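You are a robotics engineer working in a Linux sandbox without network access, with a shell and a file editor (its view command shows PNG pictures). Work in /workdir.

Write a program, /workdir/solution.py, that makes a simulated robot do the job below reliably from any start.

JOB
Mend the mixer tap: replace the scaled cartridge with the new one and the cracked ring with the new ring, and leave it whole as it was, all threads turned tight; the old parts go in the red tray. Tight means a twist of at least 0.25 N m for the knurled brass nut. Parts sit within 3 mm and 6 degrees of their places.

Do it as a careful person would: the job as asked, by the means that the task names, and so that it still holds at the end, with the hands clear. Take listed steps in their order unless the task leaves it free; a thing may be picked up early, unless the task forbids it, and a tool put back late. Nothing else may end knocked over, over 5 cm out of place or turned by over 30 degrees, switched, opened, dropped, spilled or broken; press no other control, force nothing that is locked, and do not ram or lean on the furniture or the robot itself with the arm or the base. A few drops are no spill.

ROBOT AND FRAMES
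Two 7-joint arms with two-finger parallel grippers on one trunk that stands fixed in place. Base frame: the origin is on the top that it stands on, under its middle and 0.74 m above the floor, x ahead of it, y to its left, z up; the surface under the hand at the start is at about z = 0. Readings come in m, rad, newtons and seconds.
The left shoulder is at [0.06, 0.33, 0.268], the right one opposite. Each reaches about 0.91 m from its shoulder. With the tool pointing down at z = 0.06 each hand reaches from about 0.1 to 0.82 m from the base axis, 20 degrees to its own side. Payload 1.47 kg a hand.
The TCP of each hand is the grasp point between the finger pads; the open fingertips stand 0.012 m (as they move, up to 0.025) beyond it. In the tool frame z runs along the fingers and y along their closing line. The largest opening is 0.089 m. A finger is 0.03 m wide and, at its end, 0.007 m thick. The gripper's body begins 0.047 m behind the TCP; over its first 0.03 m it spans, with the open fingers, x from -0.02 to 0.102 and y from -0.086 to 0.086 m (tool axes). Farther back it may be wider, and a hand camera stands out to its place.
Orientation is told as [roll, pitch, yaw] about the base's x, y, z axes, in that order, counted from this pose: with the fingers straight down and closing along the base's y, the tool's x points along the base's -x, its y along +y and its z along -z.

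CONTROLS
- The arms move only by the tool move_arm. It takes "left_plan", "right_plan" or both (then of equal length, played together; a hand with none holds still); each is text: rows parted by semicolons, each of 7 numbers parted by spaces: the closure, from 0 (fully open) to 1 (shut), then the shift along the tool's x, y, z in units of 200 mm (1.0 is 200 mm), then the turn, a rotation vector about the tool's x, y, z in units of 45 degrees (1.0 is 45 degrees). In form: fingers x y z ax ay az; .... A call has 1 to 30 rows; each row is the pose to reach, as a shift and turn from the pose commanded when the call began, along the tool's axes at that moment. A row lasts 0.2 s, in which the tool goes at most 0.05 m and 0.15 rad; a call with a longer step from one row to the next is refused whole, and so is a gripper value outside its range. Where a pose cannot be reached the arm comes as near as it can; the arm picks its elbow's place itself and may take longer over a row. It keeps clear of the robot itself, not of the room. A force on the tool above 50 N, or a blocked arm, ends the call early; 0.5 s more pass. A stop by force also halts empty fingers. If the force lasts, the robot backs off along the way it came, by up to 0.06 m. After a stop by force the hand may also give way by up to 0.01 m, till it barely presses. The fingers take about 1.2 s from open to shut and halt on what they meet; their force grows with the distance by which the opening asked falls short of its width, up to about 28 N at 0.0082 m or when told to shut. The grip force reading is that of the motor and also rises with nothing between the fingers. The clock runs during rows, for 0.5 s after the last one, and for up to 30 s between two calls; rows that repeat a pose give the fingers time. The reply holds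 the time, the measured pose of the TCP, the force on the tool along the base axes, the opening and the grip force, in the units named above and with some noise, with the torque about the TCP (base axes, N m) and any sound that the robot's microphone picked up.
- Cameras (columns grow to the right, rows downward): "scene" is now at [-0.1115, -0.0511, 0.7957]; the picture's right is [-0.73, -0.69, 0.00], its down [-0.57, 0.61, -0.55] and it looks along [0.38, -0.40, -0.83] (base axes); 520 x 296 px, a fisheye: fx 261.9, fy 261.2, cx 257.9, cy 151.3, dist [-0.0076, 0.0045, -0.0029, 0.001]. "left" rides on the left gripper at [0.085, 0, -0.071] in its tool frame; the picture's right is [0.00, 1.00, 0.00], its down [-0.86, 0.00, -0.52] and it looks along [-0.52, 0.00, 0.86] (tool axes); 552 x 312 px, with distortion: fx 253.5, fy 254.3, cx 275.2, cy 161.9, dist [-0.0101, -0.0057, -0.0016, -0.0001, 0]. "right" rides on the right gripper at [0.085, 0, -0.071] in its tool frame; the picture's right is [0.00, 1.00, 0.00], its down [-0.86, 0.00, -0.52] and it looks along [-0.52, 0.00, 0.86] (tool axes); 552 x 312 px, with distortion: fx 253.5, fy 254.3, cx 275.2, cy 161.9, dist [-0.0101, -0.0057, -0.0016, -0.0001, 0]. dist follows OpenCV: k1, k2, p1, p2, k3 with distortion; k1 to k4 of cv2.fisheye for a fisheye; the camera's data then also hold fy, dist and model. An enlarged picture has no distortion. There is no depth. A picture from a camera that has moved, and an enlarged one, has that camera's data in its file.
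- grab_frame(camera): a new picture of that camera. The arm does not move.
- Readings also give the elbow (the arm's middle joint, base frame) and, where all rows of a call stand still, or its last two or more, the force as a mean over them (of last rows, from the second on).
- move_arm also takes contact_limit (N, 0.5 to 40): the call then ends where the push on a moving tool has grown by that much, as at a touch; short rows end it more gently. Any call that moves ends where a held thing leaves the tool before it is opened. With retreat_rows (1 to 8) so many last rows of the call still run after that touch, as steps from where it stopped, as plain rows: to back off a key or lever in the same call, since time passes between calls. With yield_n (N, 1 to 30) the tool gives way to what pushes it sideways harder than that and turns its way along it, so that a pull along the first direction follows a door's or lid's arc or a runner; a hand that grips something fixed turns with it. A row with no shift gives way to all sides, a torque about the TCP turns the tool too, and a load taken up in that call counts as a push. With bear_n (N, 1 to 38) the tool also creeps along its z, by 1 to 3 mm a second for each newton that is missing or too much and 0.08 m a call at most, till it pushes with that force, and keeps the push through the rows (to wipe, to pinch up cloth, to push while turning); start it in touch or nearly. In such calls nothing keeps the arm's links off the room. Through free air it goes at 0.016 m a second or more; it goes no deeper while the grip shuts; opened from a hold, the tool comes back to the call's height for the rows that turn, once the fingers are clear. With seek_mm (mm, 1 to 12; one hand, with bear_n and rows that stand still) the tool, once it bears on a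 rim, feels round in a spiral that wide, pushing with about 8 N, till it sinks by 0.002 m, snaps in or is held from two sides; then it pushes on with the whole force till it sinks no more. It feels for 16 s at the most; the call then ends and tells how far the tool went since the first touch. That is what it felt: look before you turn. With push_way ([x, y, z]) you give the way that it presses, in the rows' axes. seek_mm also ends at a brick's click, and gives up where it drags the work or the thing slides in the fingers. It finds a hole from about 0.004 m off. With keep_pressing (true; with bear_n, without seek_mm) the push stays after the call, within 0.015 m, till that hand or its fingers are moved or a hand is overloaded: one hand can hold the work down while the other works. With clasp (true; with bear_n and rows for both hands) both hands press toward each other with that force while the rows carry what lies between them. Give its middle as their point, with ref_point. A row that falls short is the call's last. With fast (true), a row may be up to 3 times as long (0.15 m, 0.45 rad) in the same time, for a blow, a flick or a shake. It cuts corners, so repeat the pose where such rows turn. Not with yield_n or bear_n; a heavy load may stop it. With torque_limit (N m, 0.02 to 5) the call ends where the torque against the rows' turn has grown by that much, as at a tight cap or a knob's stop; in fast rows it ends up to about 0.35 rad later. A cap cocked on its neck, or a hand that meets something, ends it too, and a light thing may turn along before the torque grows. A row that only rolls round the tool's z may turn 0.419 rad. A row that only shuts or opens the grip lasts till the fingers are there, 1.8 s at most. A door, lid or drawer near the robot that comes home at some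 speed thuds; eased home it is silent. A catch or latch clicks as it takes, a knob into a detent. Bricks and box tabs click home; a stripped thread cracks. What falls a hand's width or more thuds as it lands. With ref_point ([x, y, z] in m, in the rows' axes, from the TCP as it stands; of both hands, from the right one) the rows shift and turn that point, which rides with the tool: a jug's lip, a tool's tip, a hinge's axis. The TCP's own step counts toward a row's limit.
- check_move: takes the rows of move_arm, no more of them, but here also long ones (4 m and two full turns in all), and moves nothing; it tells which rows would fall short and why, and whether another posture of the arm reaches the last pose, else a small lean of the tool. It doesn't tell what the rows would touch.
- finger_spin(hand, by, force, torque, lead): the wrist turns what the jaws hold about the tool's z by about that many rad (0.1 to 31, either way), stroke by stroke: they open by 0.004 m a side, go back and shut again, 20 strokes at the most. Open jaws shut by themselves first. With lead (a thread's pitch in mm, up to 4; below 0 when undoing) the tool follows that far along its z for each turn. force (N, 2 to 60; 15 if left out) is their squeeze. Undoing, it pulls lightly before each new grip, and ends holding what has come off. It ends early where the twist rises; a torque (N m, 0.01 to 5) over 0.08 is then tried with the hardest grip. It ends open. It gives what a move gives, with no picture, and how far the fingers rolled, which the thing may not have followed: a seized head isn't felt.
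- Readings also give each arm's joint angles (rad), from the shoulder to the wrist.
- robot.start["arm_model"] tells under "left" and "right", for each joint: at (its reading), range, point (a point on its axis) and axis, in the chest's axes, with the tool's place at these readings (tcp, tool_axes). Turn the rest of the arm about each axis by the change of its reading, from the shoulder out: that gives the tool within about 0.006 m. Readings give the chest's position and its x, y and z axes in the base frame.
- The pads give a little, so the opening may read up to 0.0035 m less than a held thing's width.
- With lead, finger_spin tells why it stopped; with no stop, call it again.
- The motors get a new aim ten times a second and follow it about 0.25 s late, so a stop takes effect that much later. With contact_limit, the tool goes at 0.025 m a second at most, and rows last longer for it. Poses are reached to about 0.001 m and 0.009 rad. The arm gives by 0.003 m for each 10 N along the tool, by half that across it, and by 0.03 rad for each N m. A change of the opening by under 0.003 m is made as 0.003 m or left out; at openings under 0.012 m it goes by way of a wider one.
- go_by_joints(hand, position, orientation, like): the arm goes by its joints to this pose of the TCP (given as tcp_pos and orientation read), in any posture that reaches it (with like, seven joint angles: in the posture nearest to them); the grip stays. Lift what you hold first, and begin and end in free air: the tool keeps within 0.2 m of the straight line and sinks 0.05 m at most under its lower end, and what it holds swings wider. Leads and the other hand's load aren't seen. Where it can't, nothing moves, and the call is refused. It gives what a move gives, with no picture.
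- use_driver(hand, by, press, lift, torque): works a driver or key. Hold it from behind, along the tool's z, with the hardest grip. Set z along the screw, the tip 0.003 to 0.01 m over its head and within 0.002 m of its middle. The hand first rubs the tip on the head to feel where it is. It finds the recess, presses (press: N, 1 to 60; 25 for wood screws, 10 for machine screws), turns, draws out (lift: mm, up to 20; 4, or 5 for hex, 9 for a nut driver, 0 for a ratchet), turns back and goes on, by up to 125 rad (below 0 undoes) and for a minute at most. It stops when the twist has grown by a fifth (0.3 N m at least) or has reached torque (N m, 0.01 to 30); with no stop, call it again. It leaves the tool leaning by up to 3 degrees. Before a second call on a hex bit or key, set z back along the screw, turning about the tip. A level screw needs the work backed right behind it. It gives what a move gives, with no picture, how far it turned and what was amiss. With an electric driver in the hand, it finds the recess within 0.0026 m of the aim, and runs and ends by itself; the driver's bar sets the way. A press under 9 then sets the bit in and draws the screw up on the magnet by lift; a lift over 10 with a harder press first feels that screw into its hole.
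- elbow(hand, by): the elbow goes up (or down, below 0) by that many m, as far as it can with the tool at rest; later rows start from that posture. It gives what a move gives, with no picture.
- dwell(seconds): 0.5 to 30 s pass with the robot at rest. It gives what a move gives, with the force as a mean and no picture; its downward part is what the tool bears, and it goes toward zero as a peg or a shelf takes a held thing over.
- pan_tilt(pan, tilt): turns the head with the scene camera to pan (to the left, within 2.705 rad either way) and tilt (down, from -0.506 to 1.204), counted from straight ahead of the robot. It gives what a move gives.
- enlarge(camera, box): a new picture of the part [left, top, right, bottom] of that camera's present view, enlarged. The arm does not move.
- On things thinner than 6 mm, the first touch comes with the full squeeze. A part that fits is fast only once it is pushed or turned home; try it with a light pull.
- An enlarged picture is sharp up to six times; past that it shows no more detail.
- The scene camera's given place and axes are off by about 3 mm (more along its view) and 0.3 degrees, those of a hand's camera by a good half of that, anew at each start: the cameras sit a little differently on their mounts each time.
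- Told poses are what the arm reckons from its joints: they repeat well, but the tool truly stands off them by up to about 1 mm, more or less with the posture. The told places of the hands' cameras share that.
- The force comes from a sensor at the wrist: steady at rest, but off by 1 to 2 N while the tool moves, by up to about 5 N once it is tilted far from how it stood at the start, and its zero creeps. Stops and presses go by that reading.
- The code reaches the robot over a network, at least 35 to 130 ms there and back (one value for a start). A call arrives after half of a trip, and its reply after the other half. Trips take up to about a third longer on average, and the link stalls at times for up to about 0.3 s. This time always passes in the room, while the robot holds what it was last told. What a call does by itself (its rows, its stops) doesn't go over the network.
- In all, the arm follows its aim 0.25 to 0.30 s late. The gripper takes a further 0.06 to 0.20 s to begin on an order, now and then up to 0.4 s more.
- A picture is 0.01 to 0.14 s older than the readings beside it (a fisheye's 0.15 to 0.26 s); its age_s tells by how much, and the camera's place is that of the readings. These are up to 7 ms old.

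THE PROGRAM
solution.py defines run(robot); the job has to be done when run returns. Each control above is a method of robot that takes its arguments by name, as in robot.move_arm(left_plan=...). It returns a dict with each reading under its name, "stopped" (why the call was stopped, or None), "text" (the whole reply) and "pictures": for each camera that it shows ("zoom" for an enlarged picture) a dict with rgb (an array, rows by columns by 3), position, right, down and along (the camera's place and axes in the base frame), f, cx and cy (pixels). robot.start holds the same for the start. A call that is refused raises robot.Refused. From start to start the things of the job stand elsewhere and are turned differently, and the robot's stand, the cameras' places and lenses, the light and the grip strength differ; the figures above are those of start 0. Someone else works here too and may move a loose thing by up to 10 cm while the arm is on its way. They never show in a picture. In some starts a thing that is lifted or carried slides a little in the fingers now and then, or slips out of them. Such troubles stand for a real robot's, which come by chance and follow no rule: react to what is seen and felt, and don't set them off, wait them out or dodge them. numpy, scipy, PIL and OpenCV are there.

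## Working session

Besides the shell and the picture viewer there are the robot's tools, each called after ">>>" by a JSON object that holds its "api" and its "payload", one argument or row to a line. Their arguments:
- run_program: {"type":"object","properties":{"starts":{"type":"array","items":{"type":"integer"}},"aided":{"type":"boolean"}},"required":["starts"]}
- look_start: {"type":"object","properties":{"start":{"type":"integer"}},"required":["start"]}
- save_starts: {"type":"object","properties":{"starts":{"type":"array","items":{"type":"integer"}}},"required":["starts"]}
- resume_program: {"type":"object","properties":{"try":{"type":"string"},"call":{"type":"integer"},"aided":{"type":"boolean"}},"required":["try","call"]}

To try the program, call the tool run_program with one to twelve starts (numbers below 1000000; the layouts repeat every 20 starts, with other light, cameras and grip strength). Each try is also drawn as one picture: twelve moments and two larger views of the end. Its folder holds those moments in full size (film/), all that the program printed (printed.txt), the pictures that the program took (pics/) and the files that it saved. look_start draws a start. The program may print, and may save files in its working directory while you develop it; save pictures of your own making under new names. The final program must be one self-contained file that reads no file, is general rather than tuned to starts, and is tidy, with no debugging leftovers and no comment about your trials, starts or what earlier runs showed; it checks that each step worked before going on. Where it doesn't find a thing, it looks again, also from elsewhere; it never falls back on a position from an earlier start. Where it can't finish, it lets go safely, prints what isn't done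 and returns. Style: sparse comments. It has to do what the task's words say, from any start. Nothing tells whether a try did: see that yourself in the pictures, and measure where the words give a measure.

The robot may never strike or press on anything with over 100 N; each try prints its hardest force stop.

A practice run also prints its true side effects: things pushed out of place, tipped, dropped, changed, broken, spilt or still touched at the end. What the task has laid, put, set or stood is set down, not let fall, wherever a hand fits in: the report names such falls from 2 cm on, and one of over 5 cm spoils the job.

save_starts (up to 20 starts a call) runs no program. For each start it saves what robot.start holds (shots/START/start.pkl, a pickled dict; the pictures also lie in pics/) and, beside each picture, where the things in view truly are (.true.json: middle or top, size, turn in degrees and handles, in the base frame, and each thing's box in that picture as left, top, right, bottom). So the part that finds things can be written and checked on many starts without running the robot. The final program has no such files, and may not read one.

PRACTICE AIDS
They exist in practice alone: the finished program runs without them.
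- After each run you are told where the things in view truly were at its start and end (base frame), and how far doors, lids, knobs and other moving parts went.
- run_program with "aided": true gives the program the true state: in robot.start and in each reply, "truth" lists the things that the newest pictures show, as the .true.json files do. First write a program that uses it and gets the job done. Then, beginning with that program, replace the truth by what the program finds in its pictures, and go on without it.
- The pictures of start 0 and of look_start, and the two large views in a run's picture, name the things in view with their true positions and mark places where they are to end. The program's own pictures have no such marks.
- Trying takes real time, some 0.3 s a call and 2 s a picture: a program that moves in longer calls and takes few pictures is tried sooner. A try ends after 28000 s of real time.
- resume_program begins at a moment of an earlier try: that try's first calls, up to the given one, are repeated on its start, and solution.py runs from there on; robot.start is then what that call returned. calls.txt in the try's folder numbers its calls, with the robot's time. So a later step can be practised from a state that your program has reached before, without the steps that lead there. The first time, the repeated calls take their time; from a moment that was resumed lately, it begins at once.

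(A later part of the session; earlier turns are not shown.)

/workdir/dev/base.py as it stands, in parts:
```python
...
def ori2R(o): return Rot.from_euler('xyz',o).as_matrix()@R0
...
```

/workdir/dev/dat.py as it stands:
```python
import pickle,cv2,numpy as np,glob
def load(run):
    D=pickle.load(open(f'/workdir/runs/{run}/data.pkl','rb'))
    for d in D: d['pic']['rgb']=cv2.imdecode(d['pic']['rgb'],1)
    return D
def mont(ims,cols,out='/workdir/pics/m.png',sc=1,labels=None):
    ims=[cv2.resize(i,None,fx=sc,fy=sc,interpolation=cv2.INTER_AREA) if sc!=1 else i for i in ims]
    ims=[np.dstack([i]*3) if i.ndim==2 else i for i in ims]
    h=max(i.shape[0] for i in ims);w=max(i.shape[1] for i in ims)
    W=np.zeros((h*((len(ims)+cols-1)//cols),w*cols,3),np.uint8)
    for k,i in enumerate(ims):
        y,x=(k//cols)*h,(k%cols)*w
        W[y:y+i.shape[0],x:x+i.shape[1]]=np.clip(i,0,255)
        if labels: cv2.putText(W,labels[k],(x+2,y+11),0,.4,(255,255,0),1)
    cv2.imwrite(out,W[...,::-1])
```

View /workdir/pics/m.png

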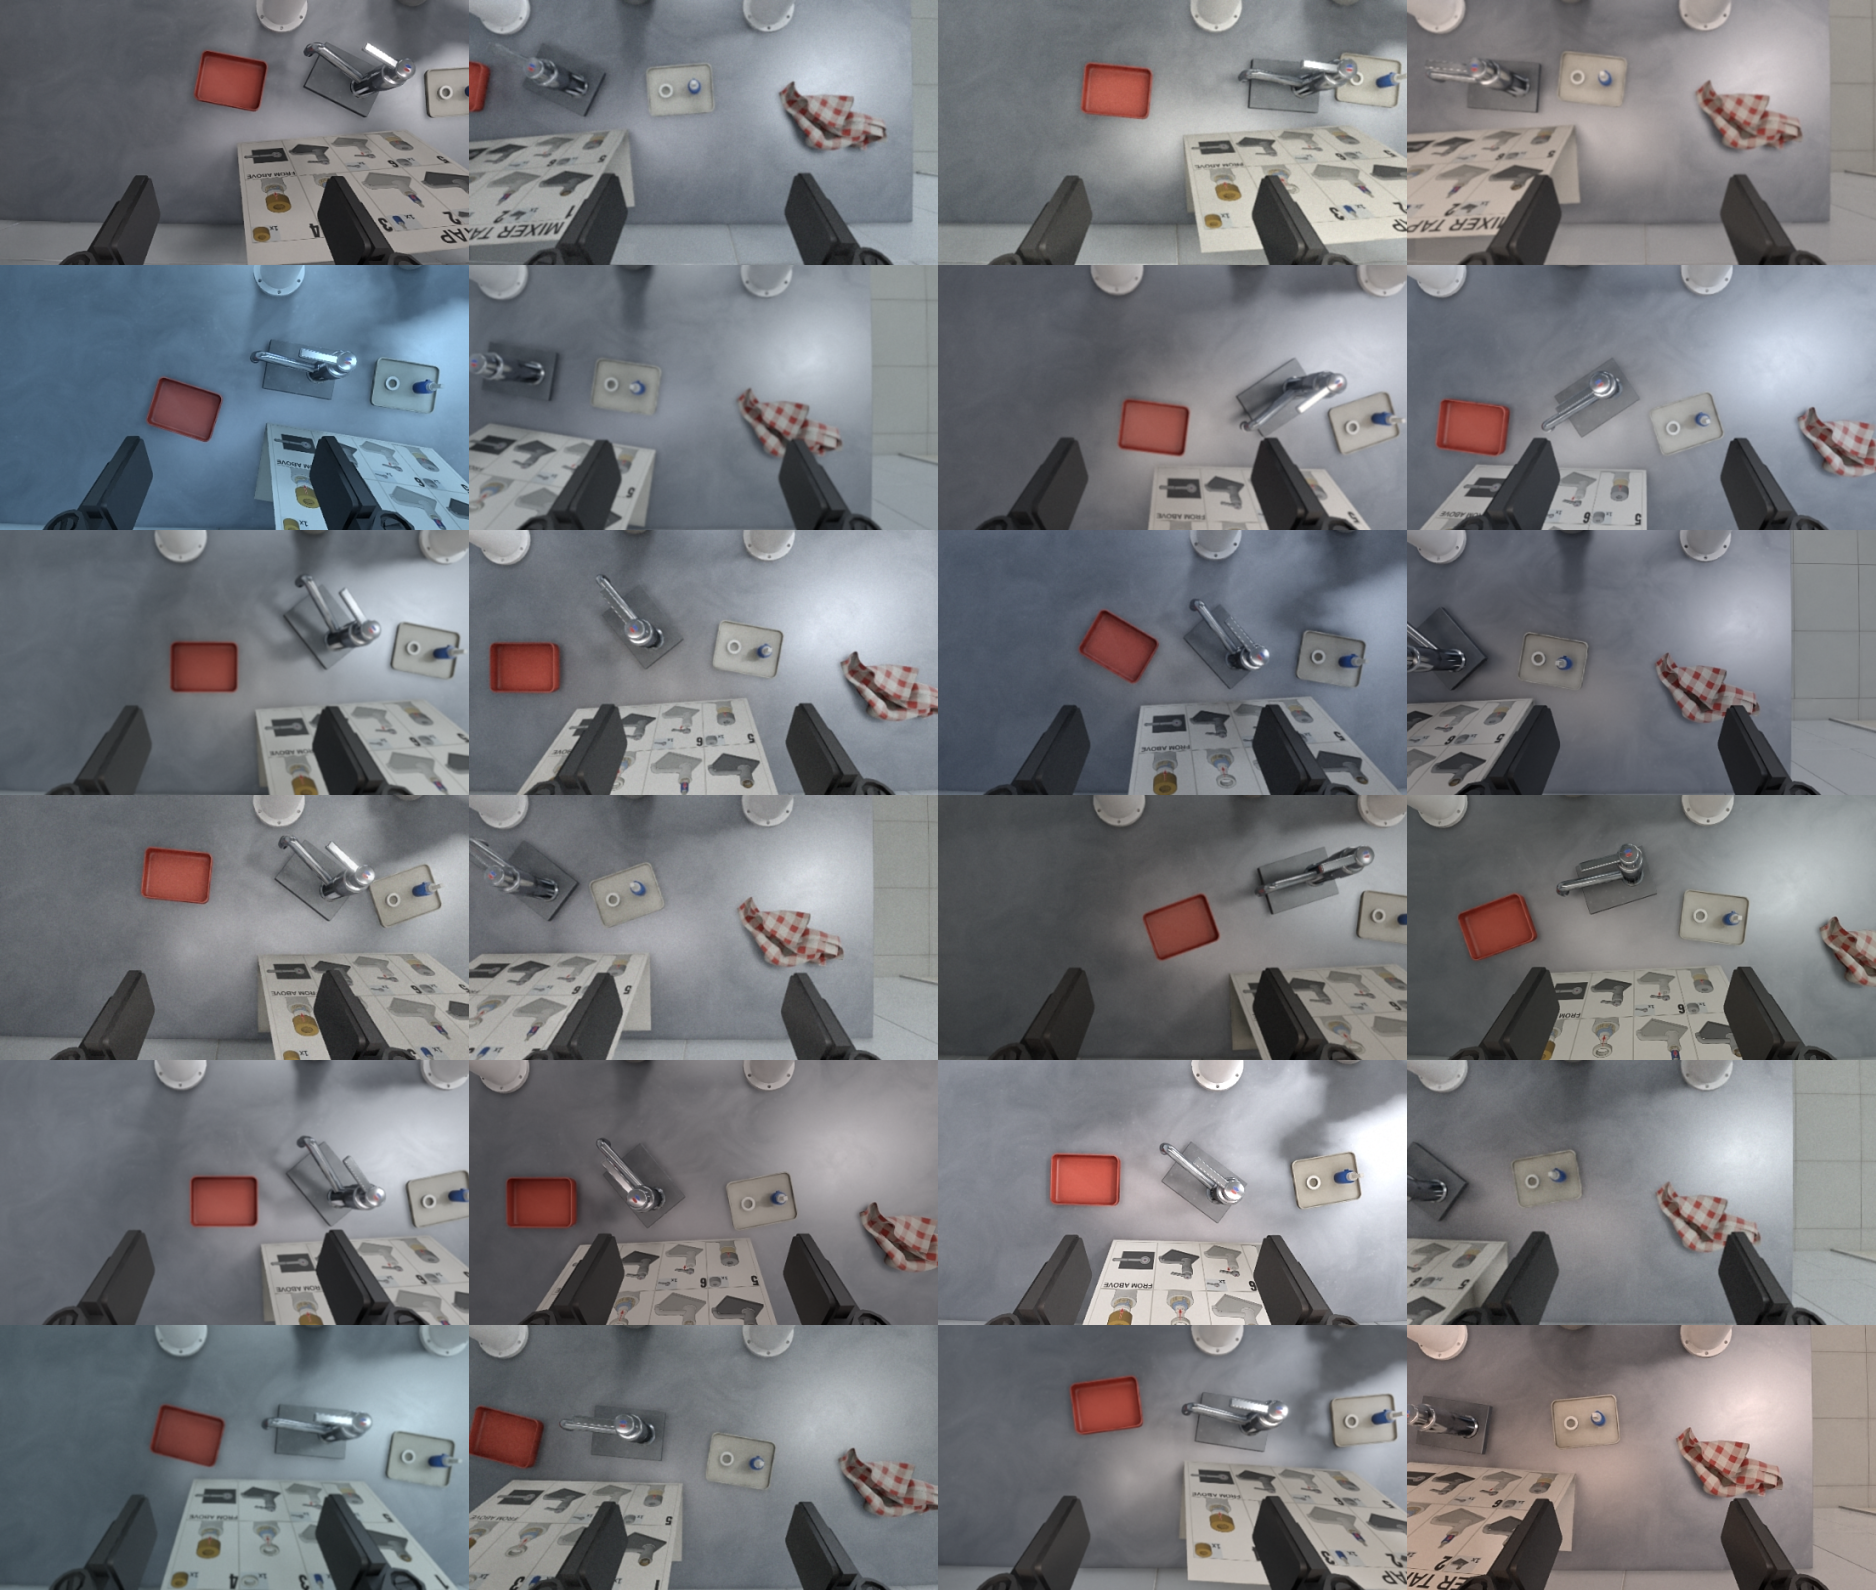

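```bash
cd /workdir; cat > dev/vis.py <<'E'
import numpy as np, cv2
from scipy import ndimage as ndi
from scipy.optimize import least_squares
from scipy.spatial.transform import Rotation as Rot
PI=np.pi
def unit(a): return np.array([np.cos(a),np.sin(a)])
def wrap(a): return (a+PI)%(2*PI)-PI
class View:
    def __init__(s,pic,fix=np.zeros(6),gain=np.ones(3)):
        s.pic=pic
        s.rgb=pic['rgb'].astype(np.float32)*np.float32(gain)
        A=np.array([pic['right'],pic['down'],pic['along']],float).T
        s.p=np.array(pic['position'],float)+A@fix[:3]
        s.A=A@Rot.from_rotvec(fix[3:]).as_matrix()
        s.f=np.array([pic['f'],pic.get('fy',pic['f'])]);s.c=np.array([pic['cx'],pic['cy']])
        s.k=np.array(pic.get('dist',np.zeros(5)),float)
    def warp(s,q):
        x,y=q[...,0],q[...,1];r=np.minimum(x*x+y*y,2.5);k=s.k
        g=1+r*(k[0]+r*(k[1]+r*k[4]))
        return np.stack([x*g+2*k[2]*x*y+k[3]*(r+2*x*x),y*g+k[2]*(r+2*y*y)+2*k[3]*x*y],-1)
    def pixel(s,P):
        q=(np.asarray(P)-s.p)@s.A
        return s.warp(q[...,:2]/np.maximum(q[...,2:],1e-3))*s.f+s.c
    def point(s,uv,z):
        t=(np.asarray(uv,float)-s.c)/s.f;q=t.copy()
        for _ in range(4): q+=t-s.warp(q)
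        d=np.concatenate([q,np.ones_like(q[...,:1])],-1)@s.A.T
        return (s.p+d*(z-s.p[2])/d[...,2:])[...,:2]
    def sample(s,P,img=None):
        uv=s.pixel(P).astype(np.float32);img=s.rgb if img is None else img
        h,w=img.shape[:2]
        ok=(uv[...,0]>0)&(uv[...,0]<w-1)&(uv[...,1]>0)&(uv[...,1]<h-1)
        return cv2.remap(img,uv[...,0],uv[...,1],cv2.INTER_LINEAR,borderMode=cv2.BORDER_REPLICATE),ok
    def plane(s,c,z,half,res,yaw=0):
        g=np.arange(-half,half+res/2,res)
        XY=np.asarray(c)[:2]+g[None,:,None]*unit(yaw)+g[:,None,None]*unit(yaw-PI/2)
        return (*s.sample(np.dstack([XY,np.full(XY.shape[:2],z)])),XY)
E
cat > /tmp/m.py <<'E'
import sys;sys.path.insert(0,'dev')
from dat import *
from vis import *
from base import ori2R
import glob,os
runs=sorted(os.path.basename(os.path.dirname(p)) for p in glob.glob('runs/01[12]*/data.pkl'))
ims=[]
for r in runs:
    D=load(r)
    for d in D:
        if d['tag']=='survey':
            h=d['cam'];R=ori2R(d['read'][h+'_orientation']);p=np.array(d['read'][h+'_tcp_pos'])
            print(r,h,np.round(R.T@(d['pic']['position']-p),4),np.round(R.T@d['pic']['along'],3),d['pic']['f'],d['pic']['cx'],d['pic']['cy'],d['pic']['rgb'].shape,np.median(d['pic']['rgb'].reshape(-1,3),0))
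        if d['tag']=='dots':
            t=d['truth']['chrome cover']
            ims.append(View(d['pic']).plane(t['centre'],.161,.024,.0003,np.radians(d['truth']['chrome lever']['yaw']))[0])
mont(ims,12)
E
python /tmp/m.py
```

```text
011_start0 left [ 0.0853 -0.0006 -0.0695] [-0.518 -0.002  0.855] 253.5 275.2 161.9 (312, 552, 3) [130. 145. 154.]
011_start0 right [ 0.0843  0.0012 -0.0704] [-0.517  0.     0.856] 253.5 275.2 161.9 (312, 552, 3) [100. 102. 110.]
011_start2 left [ 0.0854 -0.0006 -0.0696] [-0.519 -0.     0.855] 253.5 275.2 161.9 (312, 552, 3) [118. 114. 112.]
011_start2 right [ 0.0846  0.0013 -0.0707] [-0.515 -0.     0.857] 253.5 275.2 161.9 (312, 552, 3) [86. 83. 84.]
011_start3 left [ 0.0855 -0.0005 -0.0702] [-0.517  0.001  0.856] 253.5 275.2 161.9 (312, 552, 3) [130. 125. 127.]
011_start3 right [ 0.0846  0.0017 -0.0708] [-0.517  0.     0.856] 253.5 275.2 161.9 (312, 552, 3) [103. 104. 113.]
011_start5 left [ 0.0854 -0.0008 -0.0697] [-0.517 -0.     0.856] 253.5 275.2 161.9 (312, 552, 3) [126. 128. 130.]
011_start5 right [ 0.0845  0.0023 -0.0708] [-0.517 -0.002  0.856] 253.5 275.2 161.9 (312, 552, 3) [ 99. 101. 106.]
012_start10 left [ 0.0853  0.     -0.07  ] [-0.516  0.     0.857] 253.5 275.2 161.9 (312, 552, 3) [112. 112. 119.]
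012_start10 right [ 0.0849  0.002  -0.0712] [-0.514 -0.     0.858] 253.5 275.2 161.9 (312, 552, 3) [ 86.  92. 106.]
012_start11 left [ 0.0855 -0.0006 -0.0699] [-0.517 -0.001  0.856] 253.5 275.2 161.9 (312, 552, 3) [143. 145. 145.]
012_start11 right [ 0.0843  0.0022 -0.0707] [-0.515 -0.     0.857] 253.5 275.2 161.9 (312, 552, 3) [114. 113. 116.]
012_start12 left [ 0.0852 -0.0006 -0.0701] [-0.517 -0.002  0.856] 253.5 275.2 161.9 (312, 552, 3) [118. 117. 116.]
012_start12 right [ 0.0837  0.0019 -0.0704] [-0.514 -0.003  0.857] 253.5 275.2 161.9 (312, 552, 3) [79. 80. 81.]
012_start13 left [ 0.0855 -0.0004 -0.0696] [-0.518 -0.     0.856] 253.5 275.2 161.9 (312, 552, 3) [112. 107. 110.]
012_start13 right [ 0.0849  0.0017 -0.0708] [-0.518 -0.     0.856] 253.5 275.2 161.9 (312, 552, 3) [109. 112. 120.]
012_start14 left [ 0.0856 -0.0008 -0.07  ] [-0.517  0.     0.856] 253.5 275.2 161.9 (312, 552, 3) [134. 133. 134.]
012_start14 right [ 0.0842  0.002  -0.0708] [-0.515  0.001  0.857] 253.5 275.2 161.9 (312, 552, 3) [150. 142. 148.]
012_start15 left [ 0.0856 -0.0004 -0.0698] [-0.517  0.003  0.856] 253.5 275.2 161.9 (312, 552, 3) [118. 121. 126.]
012_start15 right [ 0.0856  0.002  -0.07  ] [-0.516  0.002  0.857] 253.5 275.2 161.9 (312, 552, 3) [ 96. 106. 113.]
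012_start16 left [ 0.0854 -0.0005 -0.0699] [-0.516 -0.002  0.856] 253.5 275.2 161.9 (312, 552, 3) [151. 136. 130.]
012_start16 right [ 0.0846  0.0015 -0.0709] [-0.516  0.     0.857] 253.5 275.2 161.9 (312, 552, 3) [107. 104. 108.]
012_start4 left [ 0.0855 -0.0006 -0.0699] [-0.517  0.001  0.856] 253.5 275.2 161.9 (312, 552, 3) [133. 138. 145.]
012_start4 right [ 0.0829  0.0017 -0.0704] [-0.513  0.005  0.859] 253.5 275.2 161.9 (312, 552, 3) [94. 93. 99.]
012_start6 left [ 0.0853 -0.0004 -0.0701] [-0.516  0.     0.857] 253.5 275.2 161.9 (312, 552, 3) [145. 140. 139.]
012_start6 right [ 0.0843  0.0014 -0.0704] [-0.516  0.     0.856] 253.5 275.2 161.9 (312, 552, 3) [127. 125. 127.]
012_start7 left [ 0.0856 -0.0005 -0.0698] [-0.517  0.002  0.856] 253.5 275.2 161.9 (312, 552, 3) [125. 131. 138.]
012_start7 right [ 0.0842  0.0018 -0.0708] [-0.514  0.003  0.858] 253.5 275.2 161.9 (312, 552, 3) [ 82. 107. 130.]
012_start8 left [ 0.0857 -0.0006 -0.0698] [-0.518  0.     0.855] 253.5 275.2 161.9 (312, 552, 3) [130. 132. 142.]
012_start8 right [ 0.0846  0.002  -0.0706] [-0.517 -0.001  0.856] 253.5 275.2 161.9 (312, 552, 3) [103. 100. 106.]
012_start9 left [ 0.0852 -0.0005 -0.0699] [-0.518  0.001  0.855] 253.5 275.2 161.9 (312, 552, 3) [131. 134. 140.]
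012_start9 right [ 0.0844  0.0023 -0.0705] [-0.514 -0.001  0.858] 253.5 275.2 161.9 (312, 552, 3) [ 98. 104. 111.]
```

View /workdir/pics/m.png

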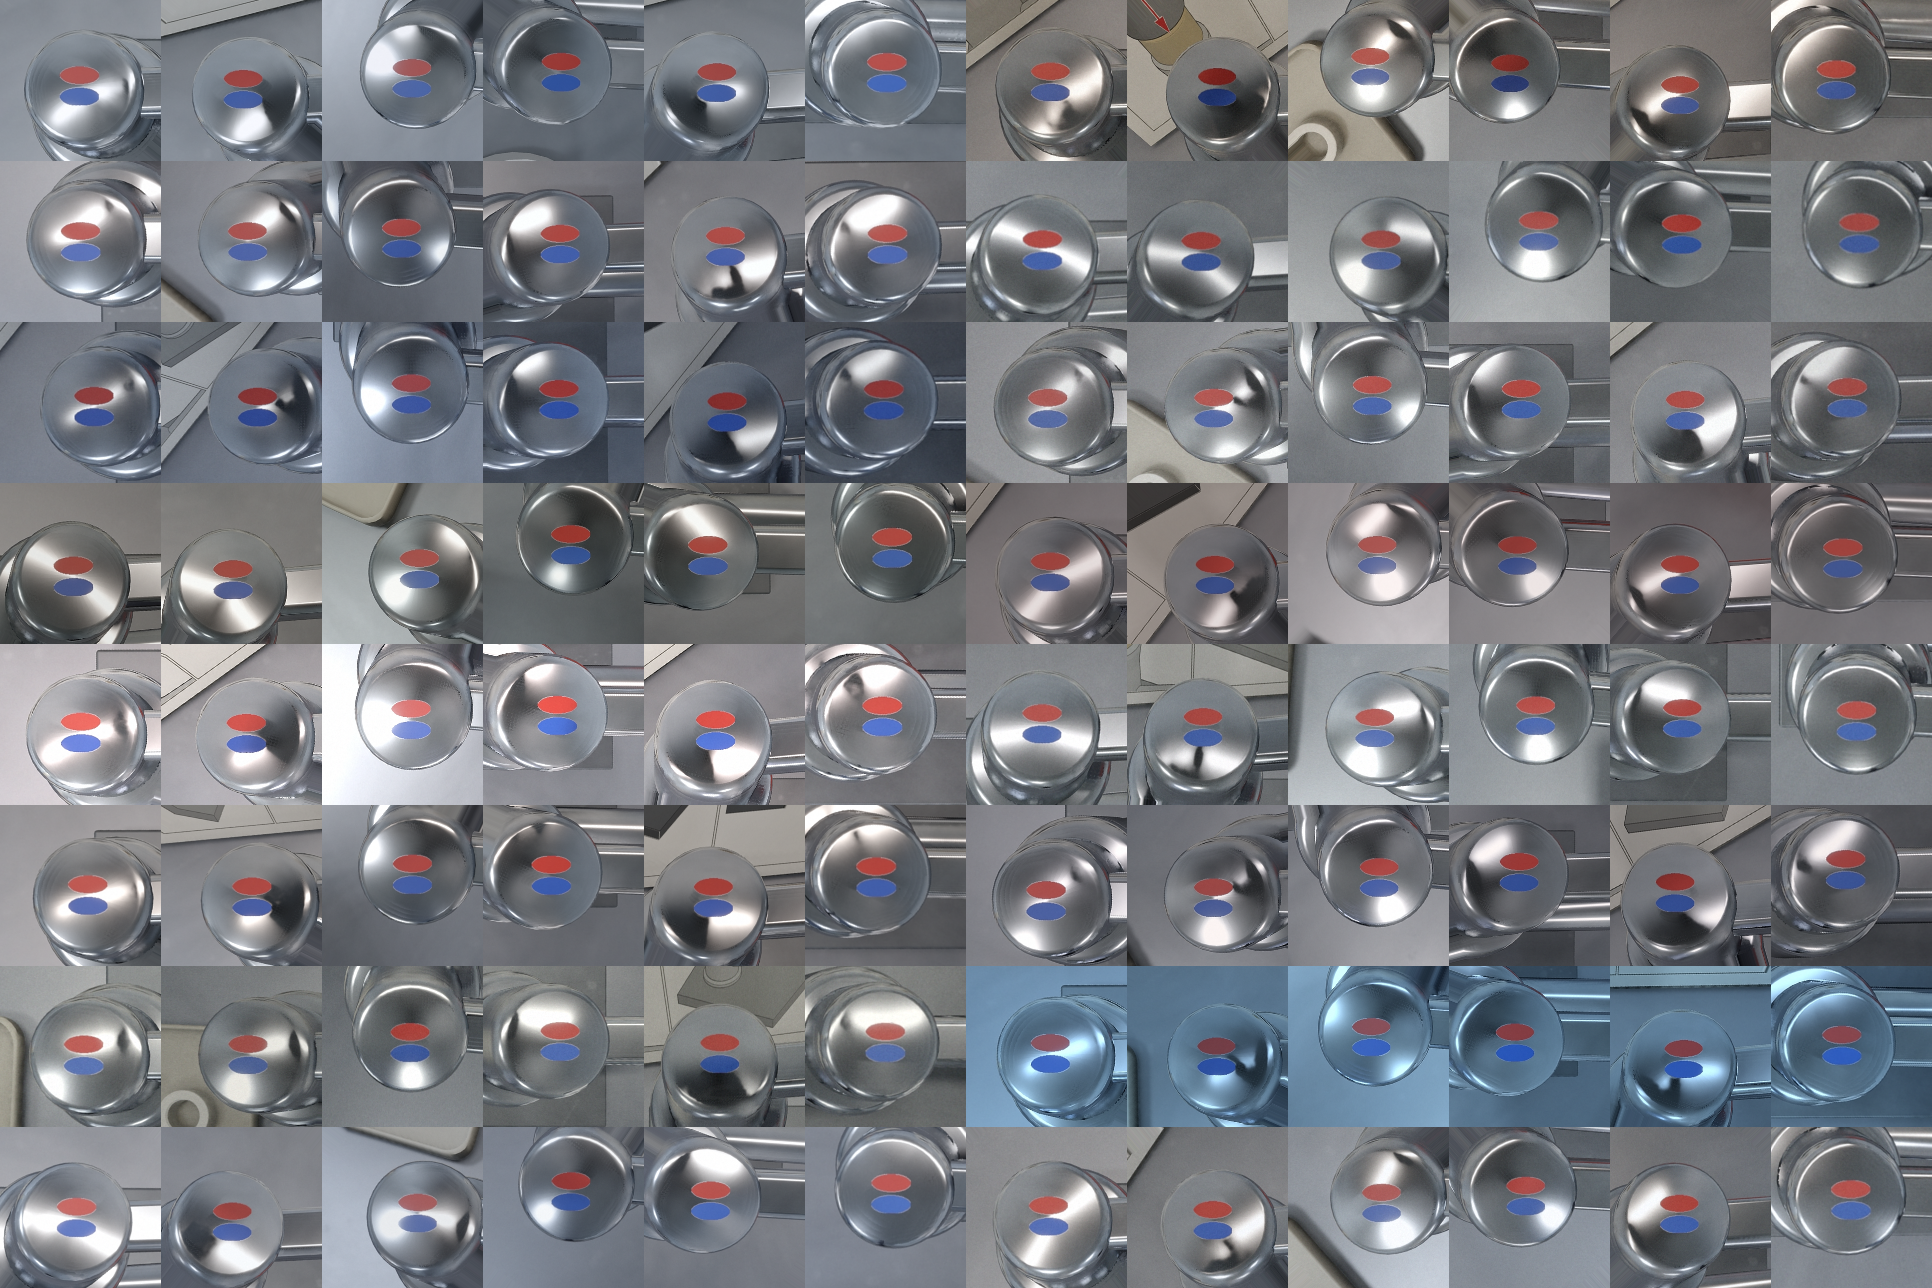

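```bash
cd /workdir; cat >> dev/vis.py <<'E'
def blobs(mask):
    lab,n=ndi.label(mask)
    return [lab==k+1 for k in np.flatnonzero(np.bincount(lab.ravel())[1:]>8)]
def find_dots(v,c,z,half=.02):
    res=.00015
    im,ok,XY=v.plane(c,z,half,res)
    im=cv2.GaussianBlur(im,(0,0),1.2)
    im=im/np.median(im[ok]/(im[ok].mean(1,keepdims=True)+1),0)
    R,G,B=np.moveaxis(im,2,0);found=[]
    for score in (R-np.maximum(G,B),B-np.maximum(R,G)):
        score=np.where(ok,score,0);mine=[]
        for m in blobs(score>.45*ndi.uniform_filter(score,15).max()):
            m=ndi.binary_fill_holes(m)
            if 25e-6<m.sum()*res**2<70e-6: mine.append((XY[m].mean(0),np.cov(XY[m].T),m.sum()*res**2))
        found.append(mine)
    for r,Cr,ar in found[0]:
        for b,Cb,ab in found[1]:
            if .005<np.linalg.norm(r-b)<.008:
                a=np.linalg.eigh(Cr+Cb)[1][:,1];side=np.array([r[1]-b[1],b[0]-r[0]])
                a=a*np.sign(a@side)
                return (r+b)/2,np.arctan2(a[1],a[0]),np.arctan2(side[1],side[0]),np.linalg.norm(r-b),ar,ab
E
cat > /tmp/m.py <<'E'
import sys;sys.path.insert(0,'dev')
from dat import *
from vis import *
from base import ori2R
import glob,os
np.set_printoptions(precision=2,suppress=True,linewidth=200)
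runs=sorted(os.path.basename(os.path.dirname(p)) for p in glob.glob('runs/01[12]*/data.pkl'))
for r in runs:
    D=load(r);obs=[]
    for d in D:
        if d['tag']=='dots':
            t=d['truth']['chrome cover'];v=View(d['pic']);ty=d['truth']['chrome lever']['yaw']
            f=find_dots(v,t['centre'],.161)
            if f is None: print('none');continue
            obs.append((d['pic'],v.pixel([*f[0],.161]),f))
    print(r,'yaw',np.degrees([o[2][1] for o in obs])-ty,np.degrees([o[2][2] for o in obs])-ty,'sep',np.array([o[2][3] for o in obs])*1e3,'area',np.mean([o[2][4:] for o in obs],0)*1e6)
    def res(x):
        return np.r_[np.concatenate([(View(dict(p,rgb=p['rgb'][:1,:1]),x[:6]).point(uv,x[8])-x[6:8])/.0002 for p,uv,_ in obs]),x[:3]/.002,x[3:6]/.003,(x[8]-.161)/.002]
    s=least_squares(res,np.r_[np.zeros(6),t['centre'][:2],.161],x_scale=.001)
    print('    fix',s.x[:6]*1e3,'err',(s.x[6:8]-t['centre'][:2])*1e3,'z',s.x[8]*1e3,'res',s.fun[:-7]*.2)
E
python /tmp/m.py
```

```text
011_start0 yaw [-0.65 -0.3  -0.11 -0.32 -0.35 -0.25] [-0.35 -0.52 -1.07 -0.11 -1.15 -0.19] sep [6.41 6.31 6.35 6.35 6.35 6.44] area [47.77 48.47]
    fix [-1.53  0.69 -1.72  1.19 -1.   -0.24] err [ 0.09 -0.17] z 158.99628362327664 res [ 0.22 -0.01 -0.1   0.13 -0.08 -0.18 -0.17  0.2  -0.06 -0.08  0.19 -0.07]
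011_start2 yaw [-0.39 -0.39  0.04 -0.18 -0.09 -0.23] [-0.89  0.61 -0.37  0.25  0.34  0.16] sep [6.35 6.24 6.06 6.18 6.25 6.36] area [45.65 46.7 ]
    fix [ 1.78  1.83 -3.46  2.53  0.7   0.06] err [0.92 1.21] z 157.19839796308463 res [ 0.14  0.21 -0.08 -0.19 -0.13  0.03  0.22 -0.15 -0.11 -0.11 -0.04  0.21]
011_start3 yaw [0.24 0.39 0.63 0.7  0.68 0.94] [0.75 0.91 0.54 0.73 0.14 0.58] sep [6.43 6.31 6.37 6.33 6.37 6.43] area [47.7  49.01]
    fix [-0.5   0.02 -2.82  2.43  3.42  2.2 ] err [-0.48  0.05] z 158.62115942256898 res [ 0.01 -0.   -0.22 -0.24  0.11  0.09 -0.02  0.02  0.36  0.16 -0.24 -0.03]
011_start5 yaw [ 0.2   0.62 -0.19  0.31  0.22  0.37] [-0.84  0.17  1.68  0.26  0.37  0.13] sep [6.55 6.44 6.42 6.35 6.45 6.49] area [49.09 49.56]
    fix [-0.33  2.31 -0.41 -0.44  1.04  0.7 ] err [ 0.1  -0.67] z 159.39386127274426 res [-0.05 -0.05  0.1   0.04 -0.08 -0.12 -0.01  0.12  0.07  0.   -0.04  0.02]
012_start10 yaw [0.32 0.13 0.26 0.11 0.89 0.25] [ 0.74 -0.    0.68  0.77 -0.26  0.32] sep [6.49 6.4  6.42 6.4  6.41 6.48] area [48.78 49.47]
    fix [-1.32  1.68 -0.23 -0.39  0.62  0.65] err [-1.45 -1.1 ] z 159.91686599160042 res [-0.04 -0.05 -0.26 -0.12  0.    0.23  0.16  0.05  0.22 -0.11 -0.08 -0.01]
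012_start11 yaw [0.09 0.21 0.26 0.23 0.41 0.33] [ 0.8  -0.05 -0.    0.35 -0.59  0.17] sep [6.45 6.39 6.37 6.34 6.36 6.45] area [47.8  48.87]
    fix [-1.89  0.42 -2.28  1.81  0.37  0.68] err [0.02 0.34] z 158.7953335634629 res [ 0.1   0.07 -0.1  -0.01  0.05 -0.15 -0.14  0.09  0.09  0.   -0.    0.  ]
012_start12 yaw [ 0.91  0.76 -0.34  0.44  0.47  0.65] [-0.54  0.76  2.94  0.47  0.6   0.56] sep [6.49 6.4  6.38 6.44 6.4  6.51] area [48.98 49.37]
    fix [ 0.35  3.51 -0.01 -1.39 -1.2  -0.86] err [ 0.43 -0.02] z 159.19964548786592 res [-0.05  0.06 -0.27  0.12  0.26  0.05  0.03  0.    0.08 -0.21 -0.05 -0.02]
012_start13 yaw [-0.38 -0.2   1.19  0.08  0.12 -0.23] [-0.25 -0.2  -2.1  -0.76  0.41 -0.08] sep [6.39 6.28 6.15 6.27 6.33 6.41] area [47.08 47.34]
    fix [ 0.09  2.12 -1.59  0.52 -1.04 -0.65] err [0.14 0.66] z 158.5629740605502 res [ 0.11  0.11 -0.03  0.03 -0.1  -0.15  0.07  0.12 -0.07 -0.17  0.03  0.05]
012_start14 yaw [0.14 0.26 0.21 0.14 0.29 0.11] [ 0.65  0.14  0.54  0.21 -0.22  0.34] sep [6.52 6.38 6.5  6.42 6.42 6.49] area [48.88 49.51]
    fix [-2.03  0.98 -1.56  1.12 -0.64  0.07] err [0.09 0.1 ] z 159.0815413297979 res [ 0.17  0.16  0.01 -0.13 -0.22 -0.11  0.03  0.02 -0.09 -0.06  0.1   0.12]
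012_start15 yaw [-0.03 -0.07 -0.7  -0.06 -0.11 -0.09] [-0.57 -0.26  0.44 -0.53 -0.36 -0.18] sep [6.42 6.32 6.27 6.28 6.25 6.44] area [47.43 48.11]
    fix [-1.21  0.56 -2.56  1.85 -0.78 -0.3 ] err [ 0.62 -0.16] z 158.5395367807112 res [-0.02 -0.04  0.36 -0.21 -0.07  0.08  0.04 -0.29 -0.18  0.49 -0.12 -0.04]
012_start16 yaw [ 0.19  0.18  0.28 -0.02  0.76  0.13] [ 0.72  0.07 -0.19  0.57 -1.05  0.45] sep [6.52 6.34 6.42 6.42 6.36 6.48] area [48.72 49.39]
    fix [-1.39  2.59 -0.79 -0.25  0.27  0.46] err [-0.06  0.16] z 158.9690499674088 res [-0.03 -0.   -0.01 -0.1   0.04  0.04 -0.01 -0.05  0.08  0.13 -0.08 -0.01]
012_start4 yaw [-0.1   0.01  0.06 -0.02 -0.42  0.34] [-0.01 -0.65 -0.84 -0.36 -0.58 -0.37] sep [6.44 6.27 6.3  6.33 6.34 6.42] area [47.8  48.54]
    fix [-4.05 -0.27 -3.12  2.85 -2.88 -0.85] err [0.46 0.52] z 158.36679555399218 res [-0.08  0.18 -0.01 -0.33 -0.04  0.04 -0.04  0.03  0.19  0.06 -0.02  0.02]
012_start6 yaw [-0.31 -0.46  0.02  0.11  0.11 -0.21] [ 0.59  0.66 -0.13 -0.44 -0.34 -0.15] sep [6.48 6.36 6.38 6.33 6.43 6.39] area [47.67 49.52]
    fix [-1.71  0.51 -1.66  1.1  -0.65  0.01] err [-0.57 -0.51] z 159.3168741879676 res [-0.17  0.03  0.   -0.04  0.17  0.12  0.12 -0.1   0.04  0.03 -0.17 -0.05]
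012_start7 yaw [-0.03  0.39  0.46  0.21  0.56  0.21] [ 0.76  0.27  0.05  0.55 -0.54  0.56] sep [6.4  6.16 6.26 6.26 6.24 6.38] area [46.87 47.2 ]
    fix [-0.2   1.89 -2.01  0.92 -0.19 -0.03] err [-0.57  0.87] z 158.45296479101629 res [-0.1   0.12 -0.42 -0.1   0.17  0.16  0.16  0.12  0.34 -0.35 -0.15  0.04]
012_start8 yaw [-0.03 -0.56 -0.66 -0.76 -0.55 -0.55] [-0.69 -0.59  1.61 -0.32 -0.88 -0.79] sep [6.44 6.27 6.42 6.35 6.34 6.47] area [47.77 47.44]
    fix [ 0.72  2.86 -0.89 -0.09  1.02  0.51] err [ 0.41 -0.01] z 158.77610881226983 res [ 0.26 -0.08 -0.52  0.4   0.25  0.03 -0.12 -0.01 -0.08 -0.32  0.21 -0.02]
012_start9 yaw [0.51 0.37 1.56 0.78 0.77 0.58] [ 1.01  0.17 -0.76 -0.18  0.55  0.86] sep [6.43 6.31 6.23 6.32 6.3  6.44] area [47.23 47.74]
    fix [-1.24  1.64 -2.27  1.36 -0.28  0.12] err [-0.37 -0.07] z 158.1837607201353 res [ 0.06 -0.01  0.03  0.01  0.06 -0.07 -0.08 -0.1  -0.02  0.14 -0.04  0.02]
```

```bash
cd /workdir; cat > dev/cal.py <<'E'
import sys;sys.path.insert(0,'/workdir/dev')
from dat import *
from vis import *
from base import ori2R,yaw_of
import glob,os
np.set_printoptions(precision=2,suppress=True,linewidth=200)
runs=sorted(os.path.basename(os.path.dirname(p)) for p in glob.glob('/workdir/runs/01[12]*/data.pkl'))
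def calib(D,z=.157):
    obs=[]
    for d in D:
        if d['tag']=='dots':
            t=d['truth']['chrome cover'];v=View(d['pic'])
            f=find_dots(v,t['centre'],z)
            obs.append((dict(d['pic'],rgb=d['pic']['rgb'][:1,:1]),v.pixel([*f[0],z])))
    def res(x):
        return np.r_[np.concatenate([(View(p,x[:6]).point(uv,z)-x[6:8])/.0002 for p,uv in obs]),x[:3]/.002,x[3:6]/.003]
    s=least_squares(res,np.r_[np.zeros(6),t['centre'][:2]],x_scale=.001)
    return s.x[:6],s.x[6:8],s.fun[:-6]*.2
def allruns():
    try: F=pickle.load(open('/tmp/fix.pkl','rb'))
    except: F={}
    for r in runs:
        D=load(r)
        if r not in F: F[r]=calib(D);pickle.dump(F,open('/tmp/fix.pkl','wb'))
        yield r,D,F[r][0]
def cyaw(v): return np.arctan2(v.A[1,0],v.A[0,0])-PI/2
E
cat > /tmp/m.py <<'E'
import sys;sys.path.insert(0,'dev')
from cal import *
items=[('cover on','chrome cover',.131),('nut on','knurled brass nut',.124),('ring on','cracked ring',.120),('stem','scaled cartridge',.120),('near new cartridge','new cartridge',.046),('near new ring','new ring',.012),('parked chrome cover','chrome cover',.036),('parked knurled brass nut','knurled brass nut',.026)]
ims=[];fx=[]
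for k,(r,D,fix) in enumerate(allruns()):
    fx.append(fix)
    if k not in(4,8,13): continue
    for tag,n,z in items:
        d=[d for d in D if d['tag']==tag][0];v=View(d['pic'],fix)
        im=v.plane(d['truth'][n]['centre'],z,.03,.00013,cyaw(v))[0]
        ims.append(im)
print(np.mean(fx,0)*1e3,np.std(fx,0)*1e3)
mont(ims[:16],4)
E
python /tmp/m.py
```

```text
[-0.91  0.45 -0.58  0.34 -0.07  0.16] [1.3  1.07 1.32 1.32 1.33 0.72]
```

View /workdir/pics/m.png

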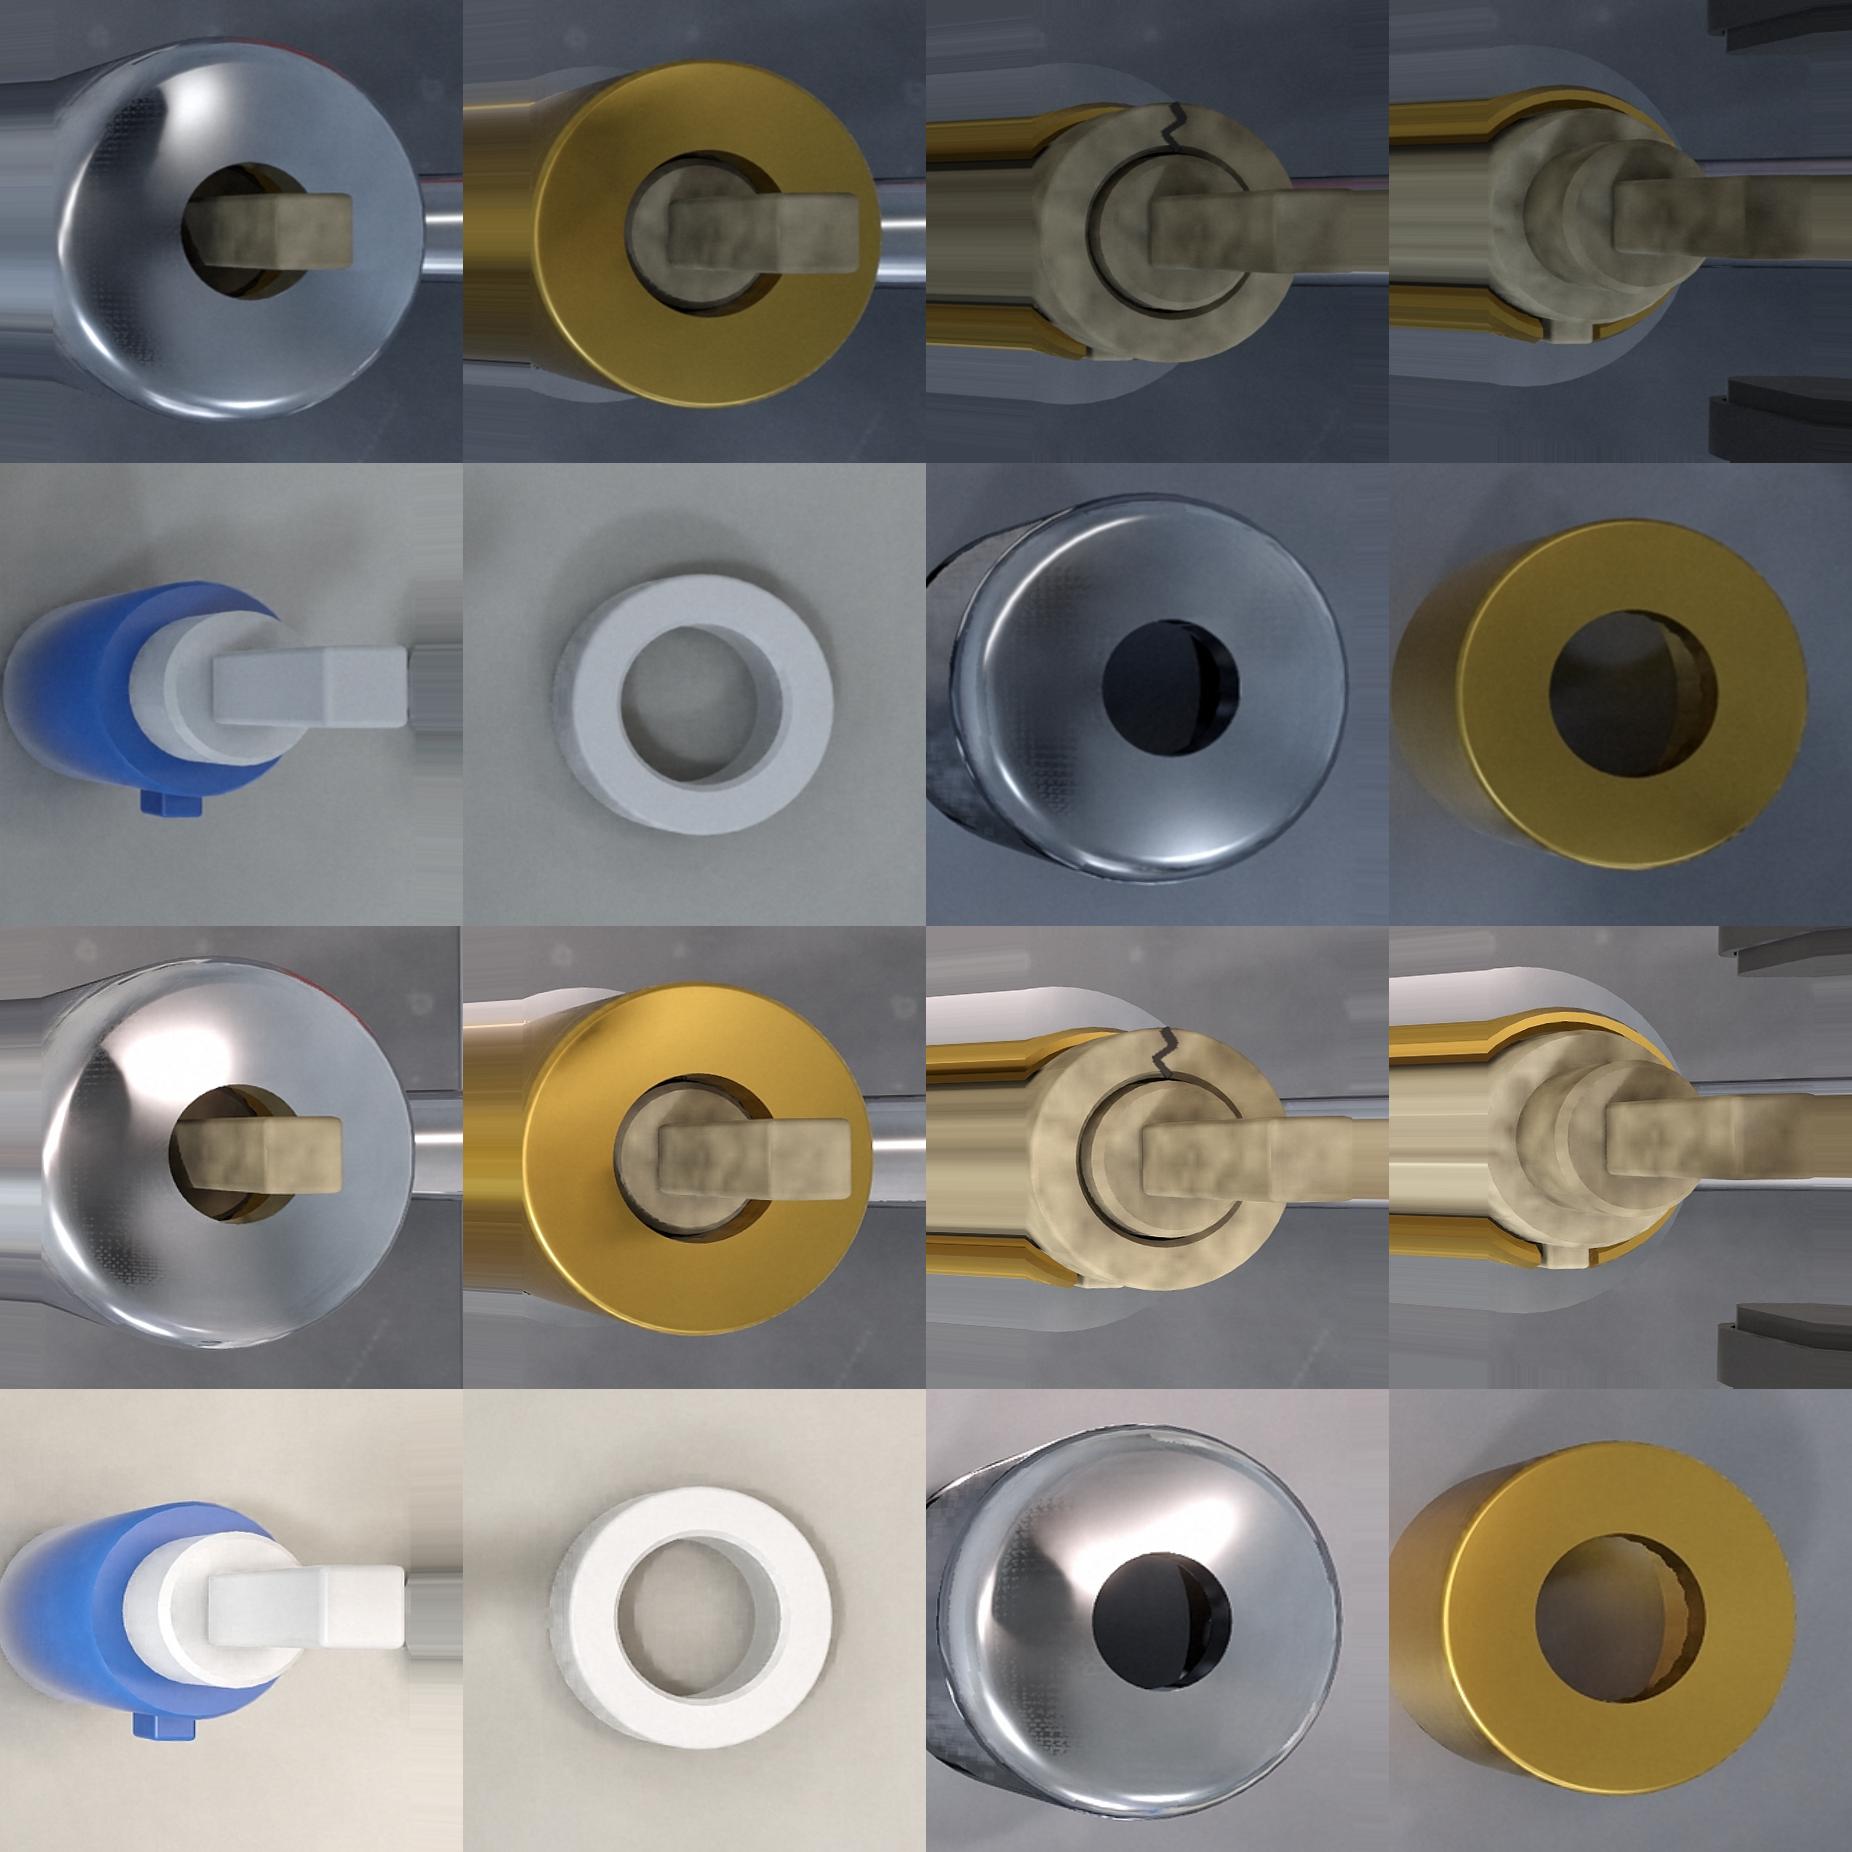

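```bash
cd /workdir; cat > /tmp/m.py <<'E'
import sys;sys.path.insert(0,'dev')
from cal import *
ims=[]
for k,(r,D,fix) in enumerate(allruns()):
    if k not in(4,8): continue
    ims+=[d['pic']['rgb'] for d in D if d['tag'] in('grip','held1')]
mont(ims,4,sc=.85)
E
python /tmp/m.py
```

```text
(no output)
```

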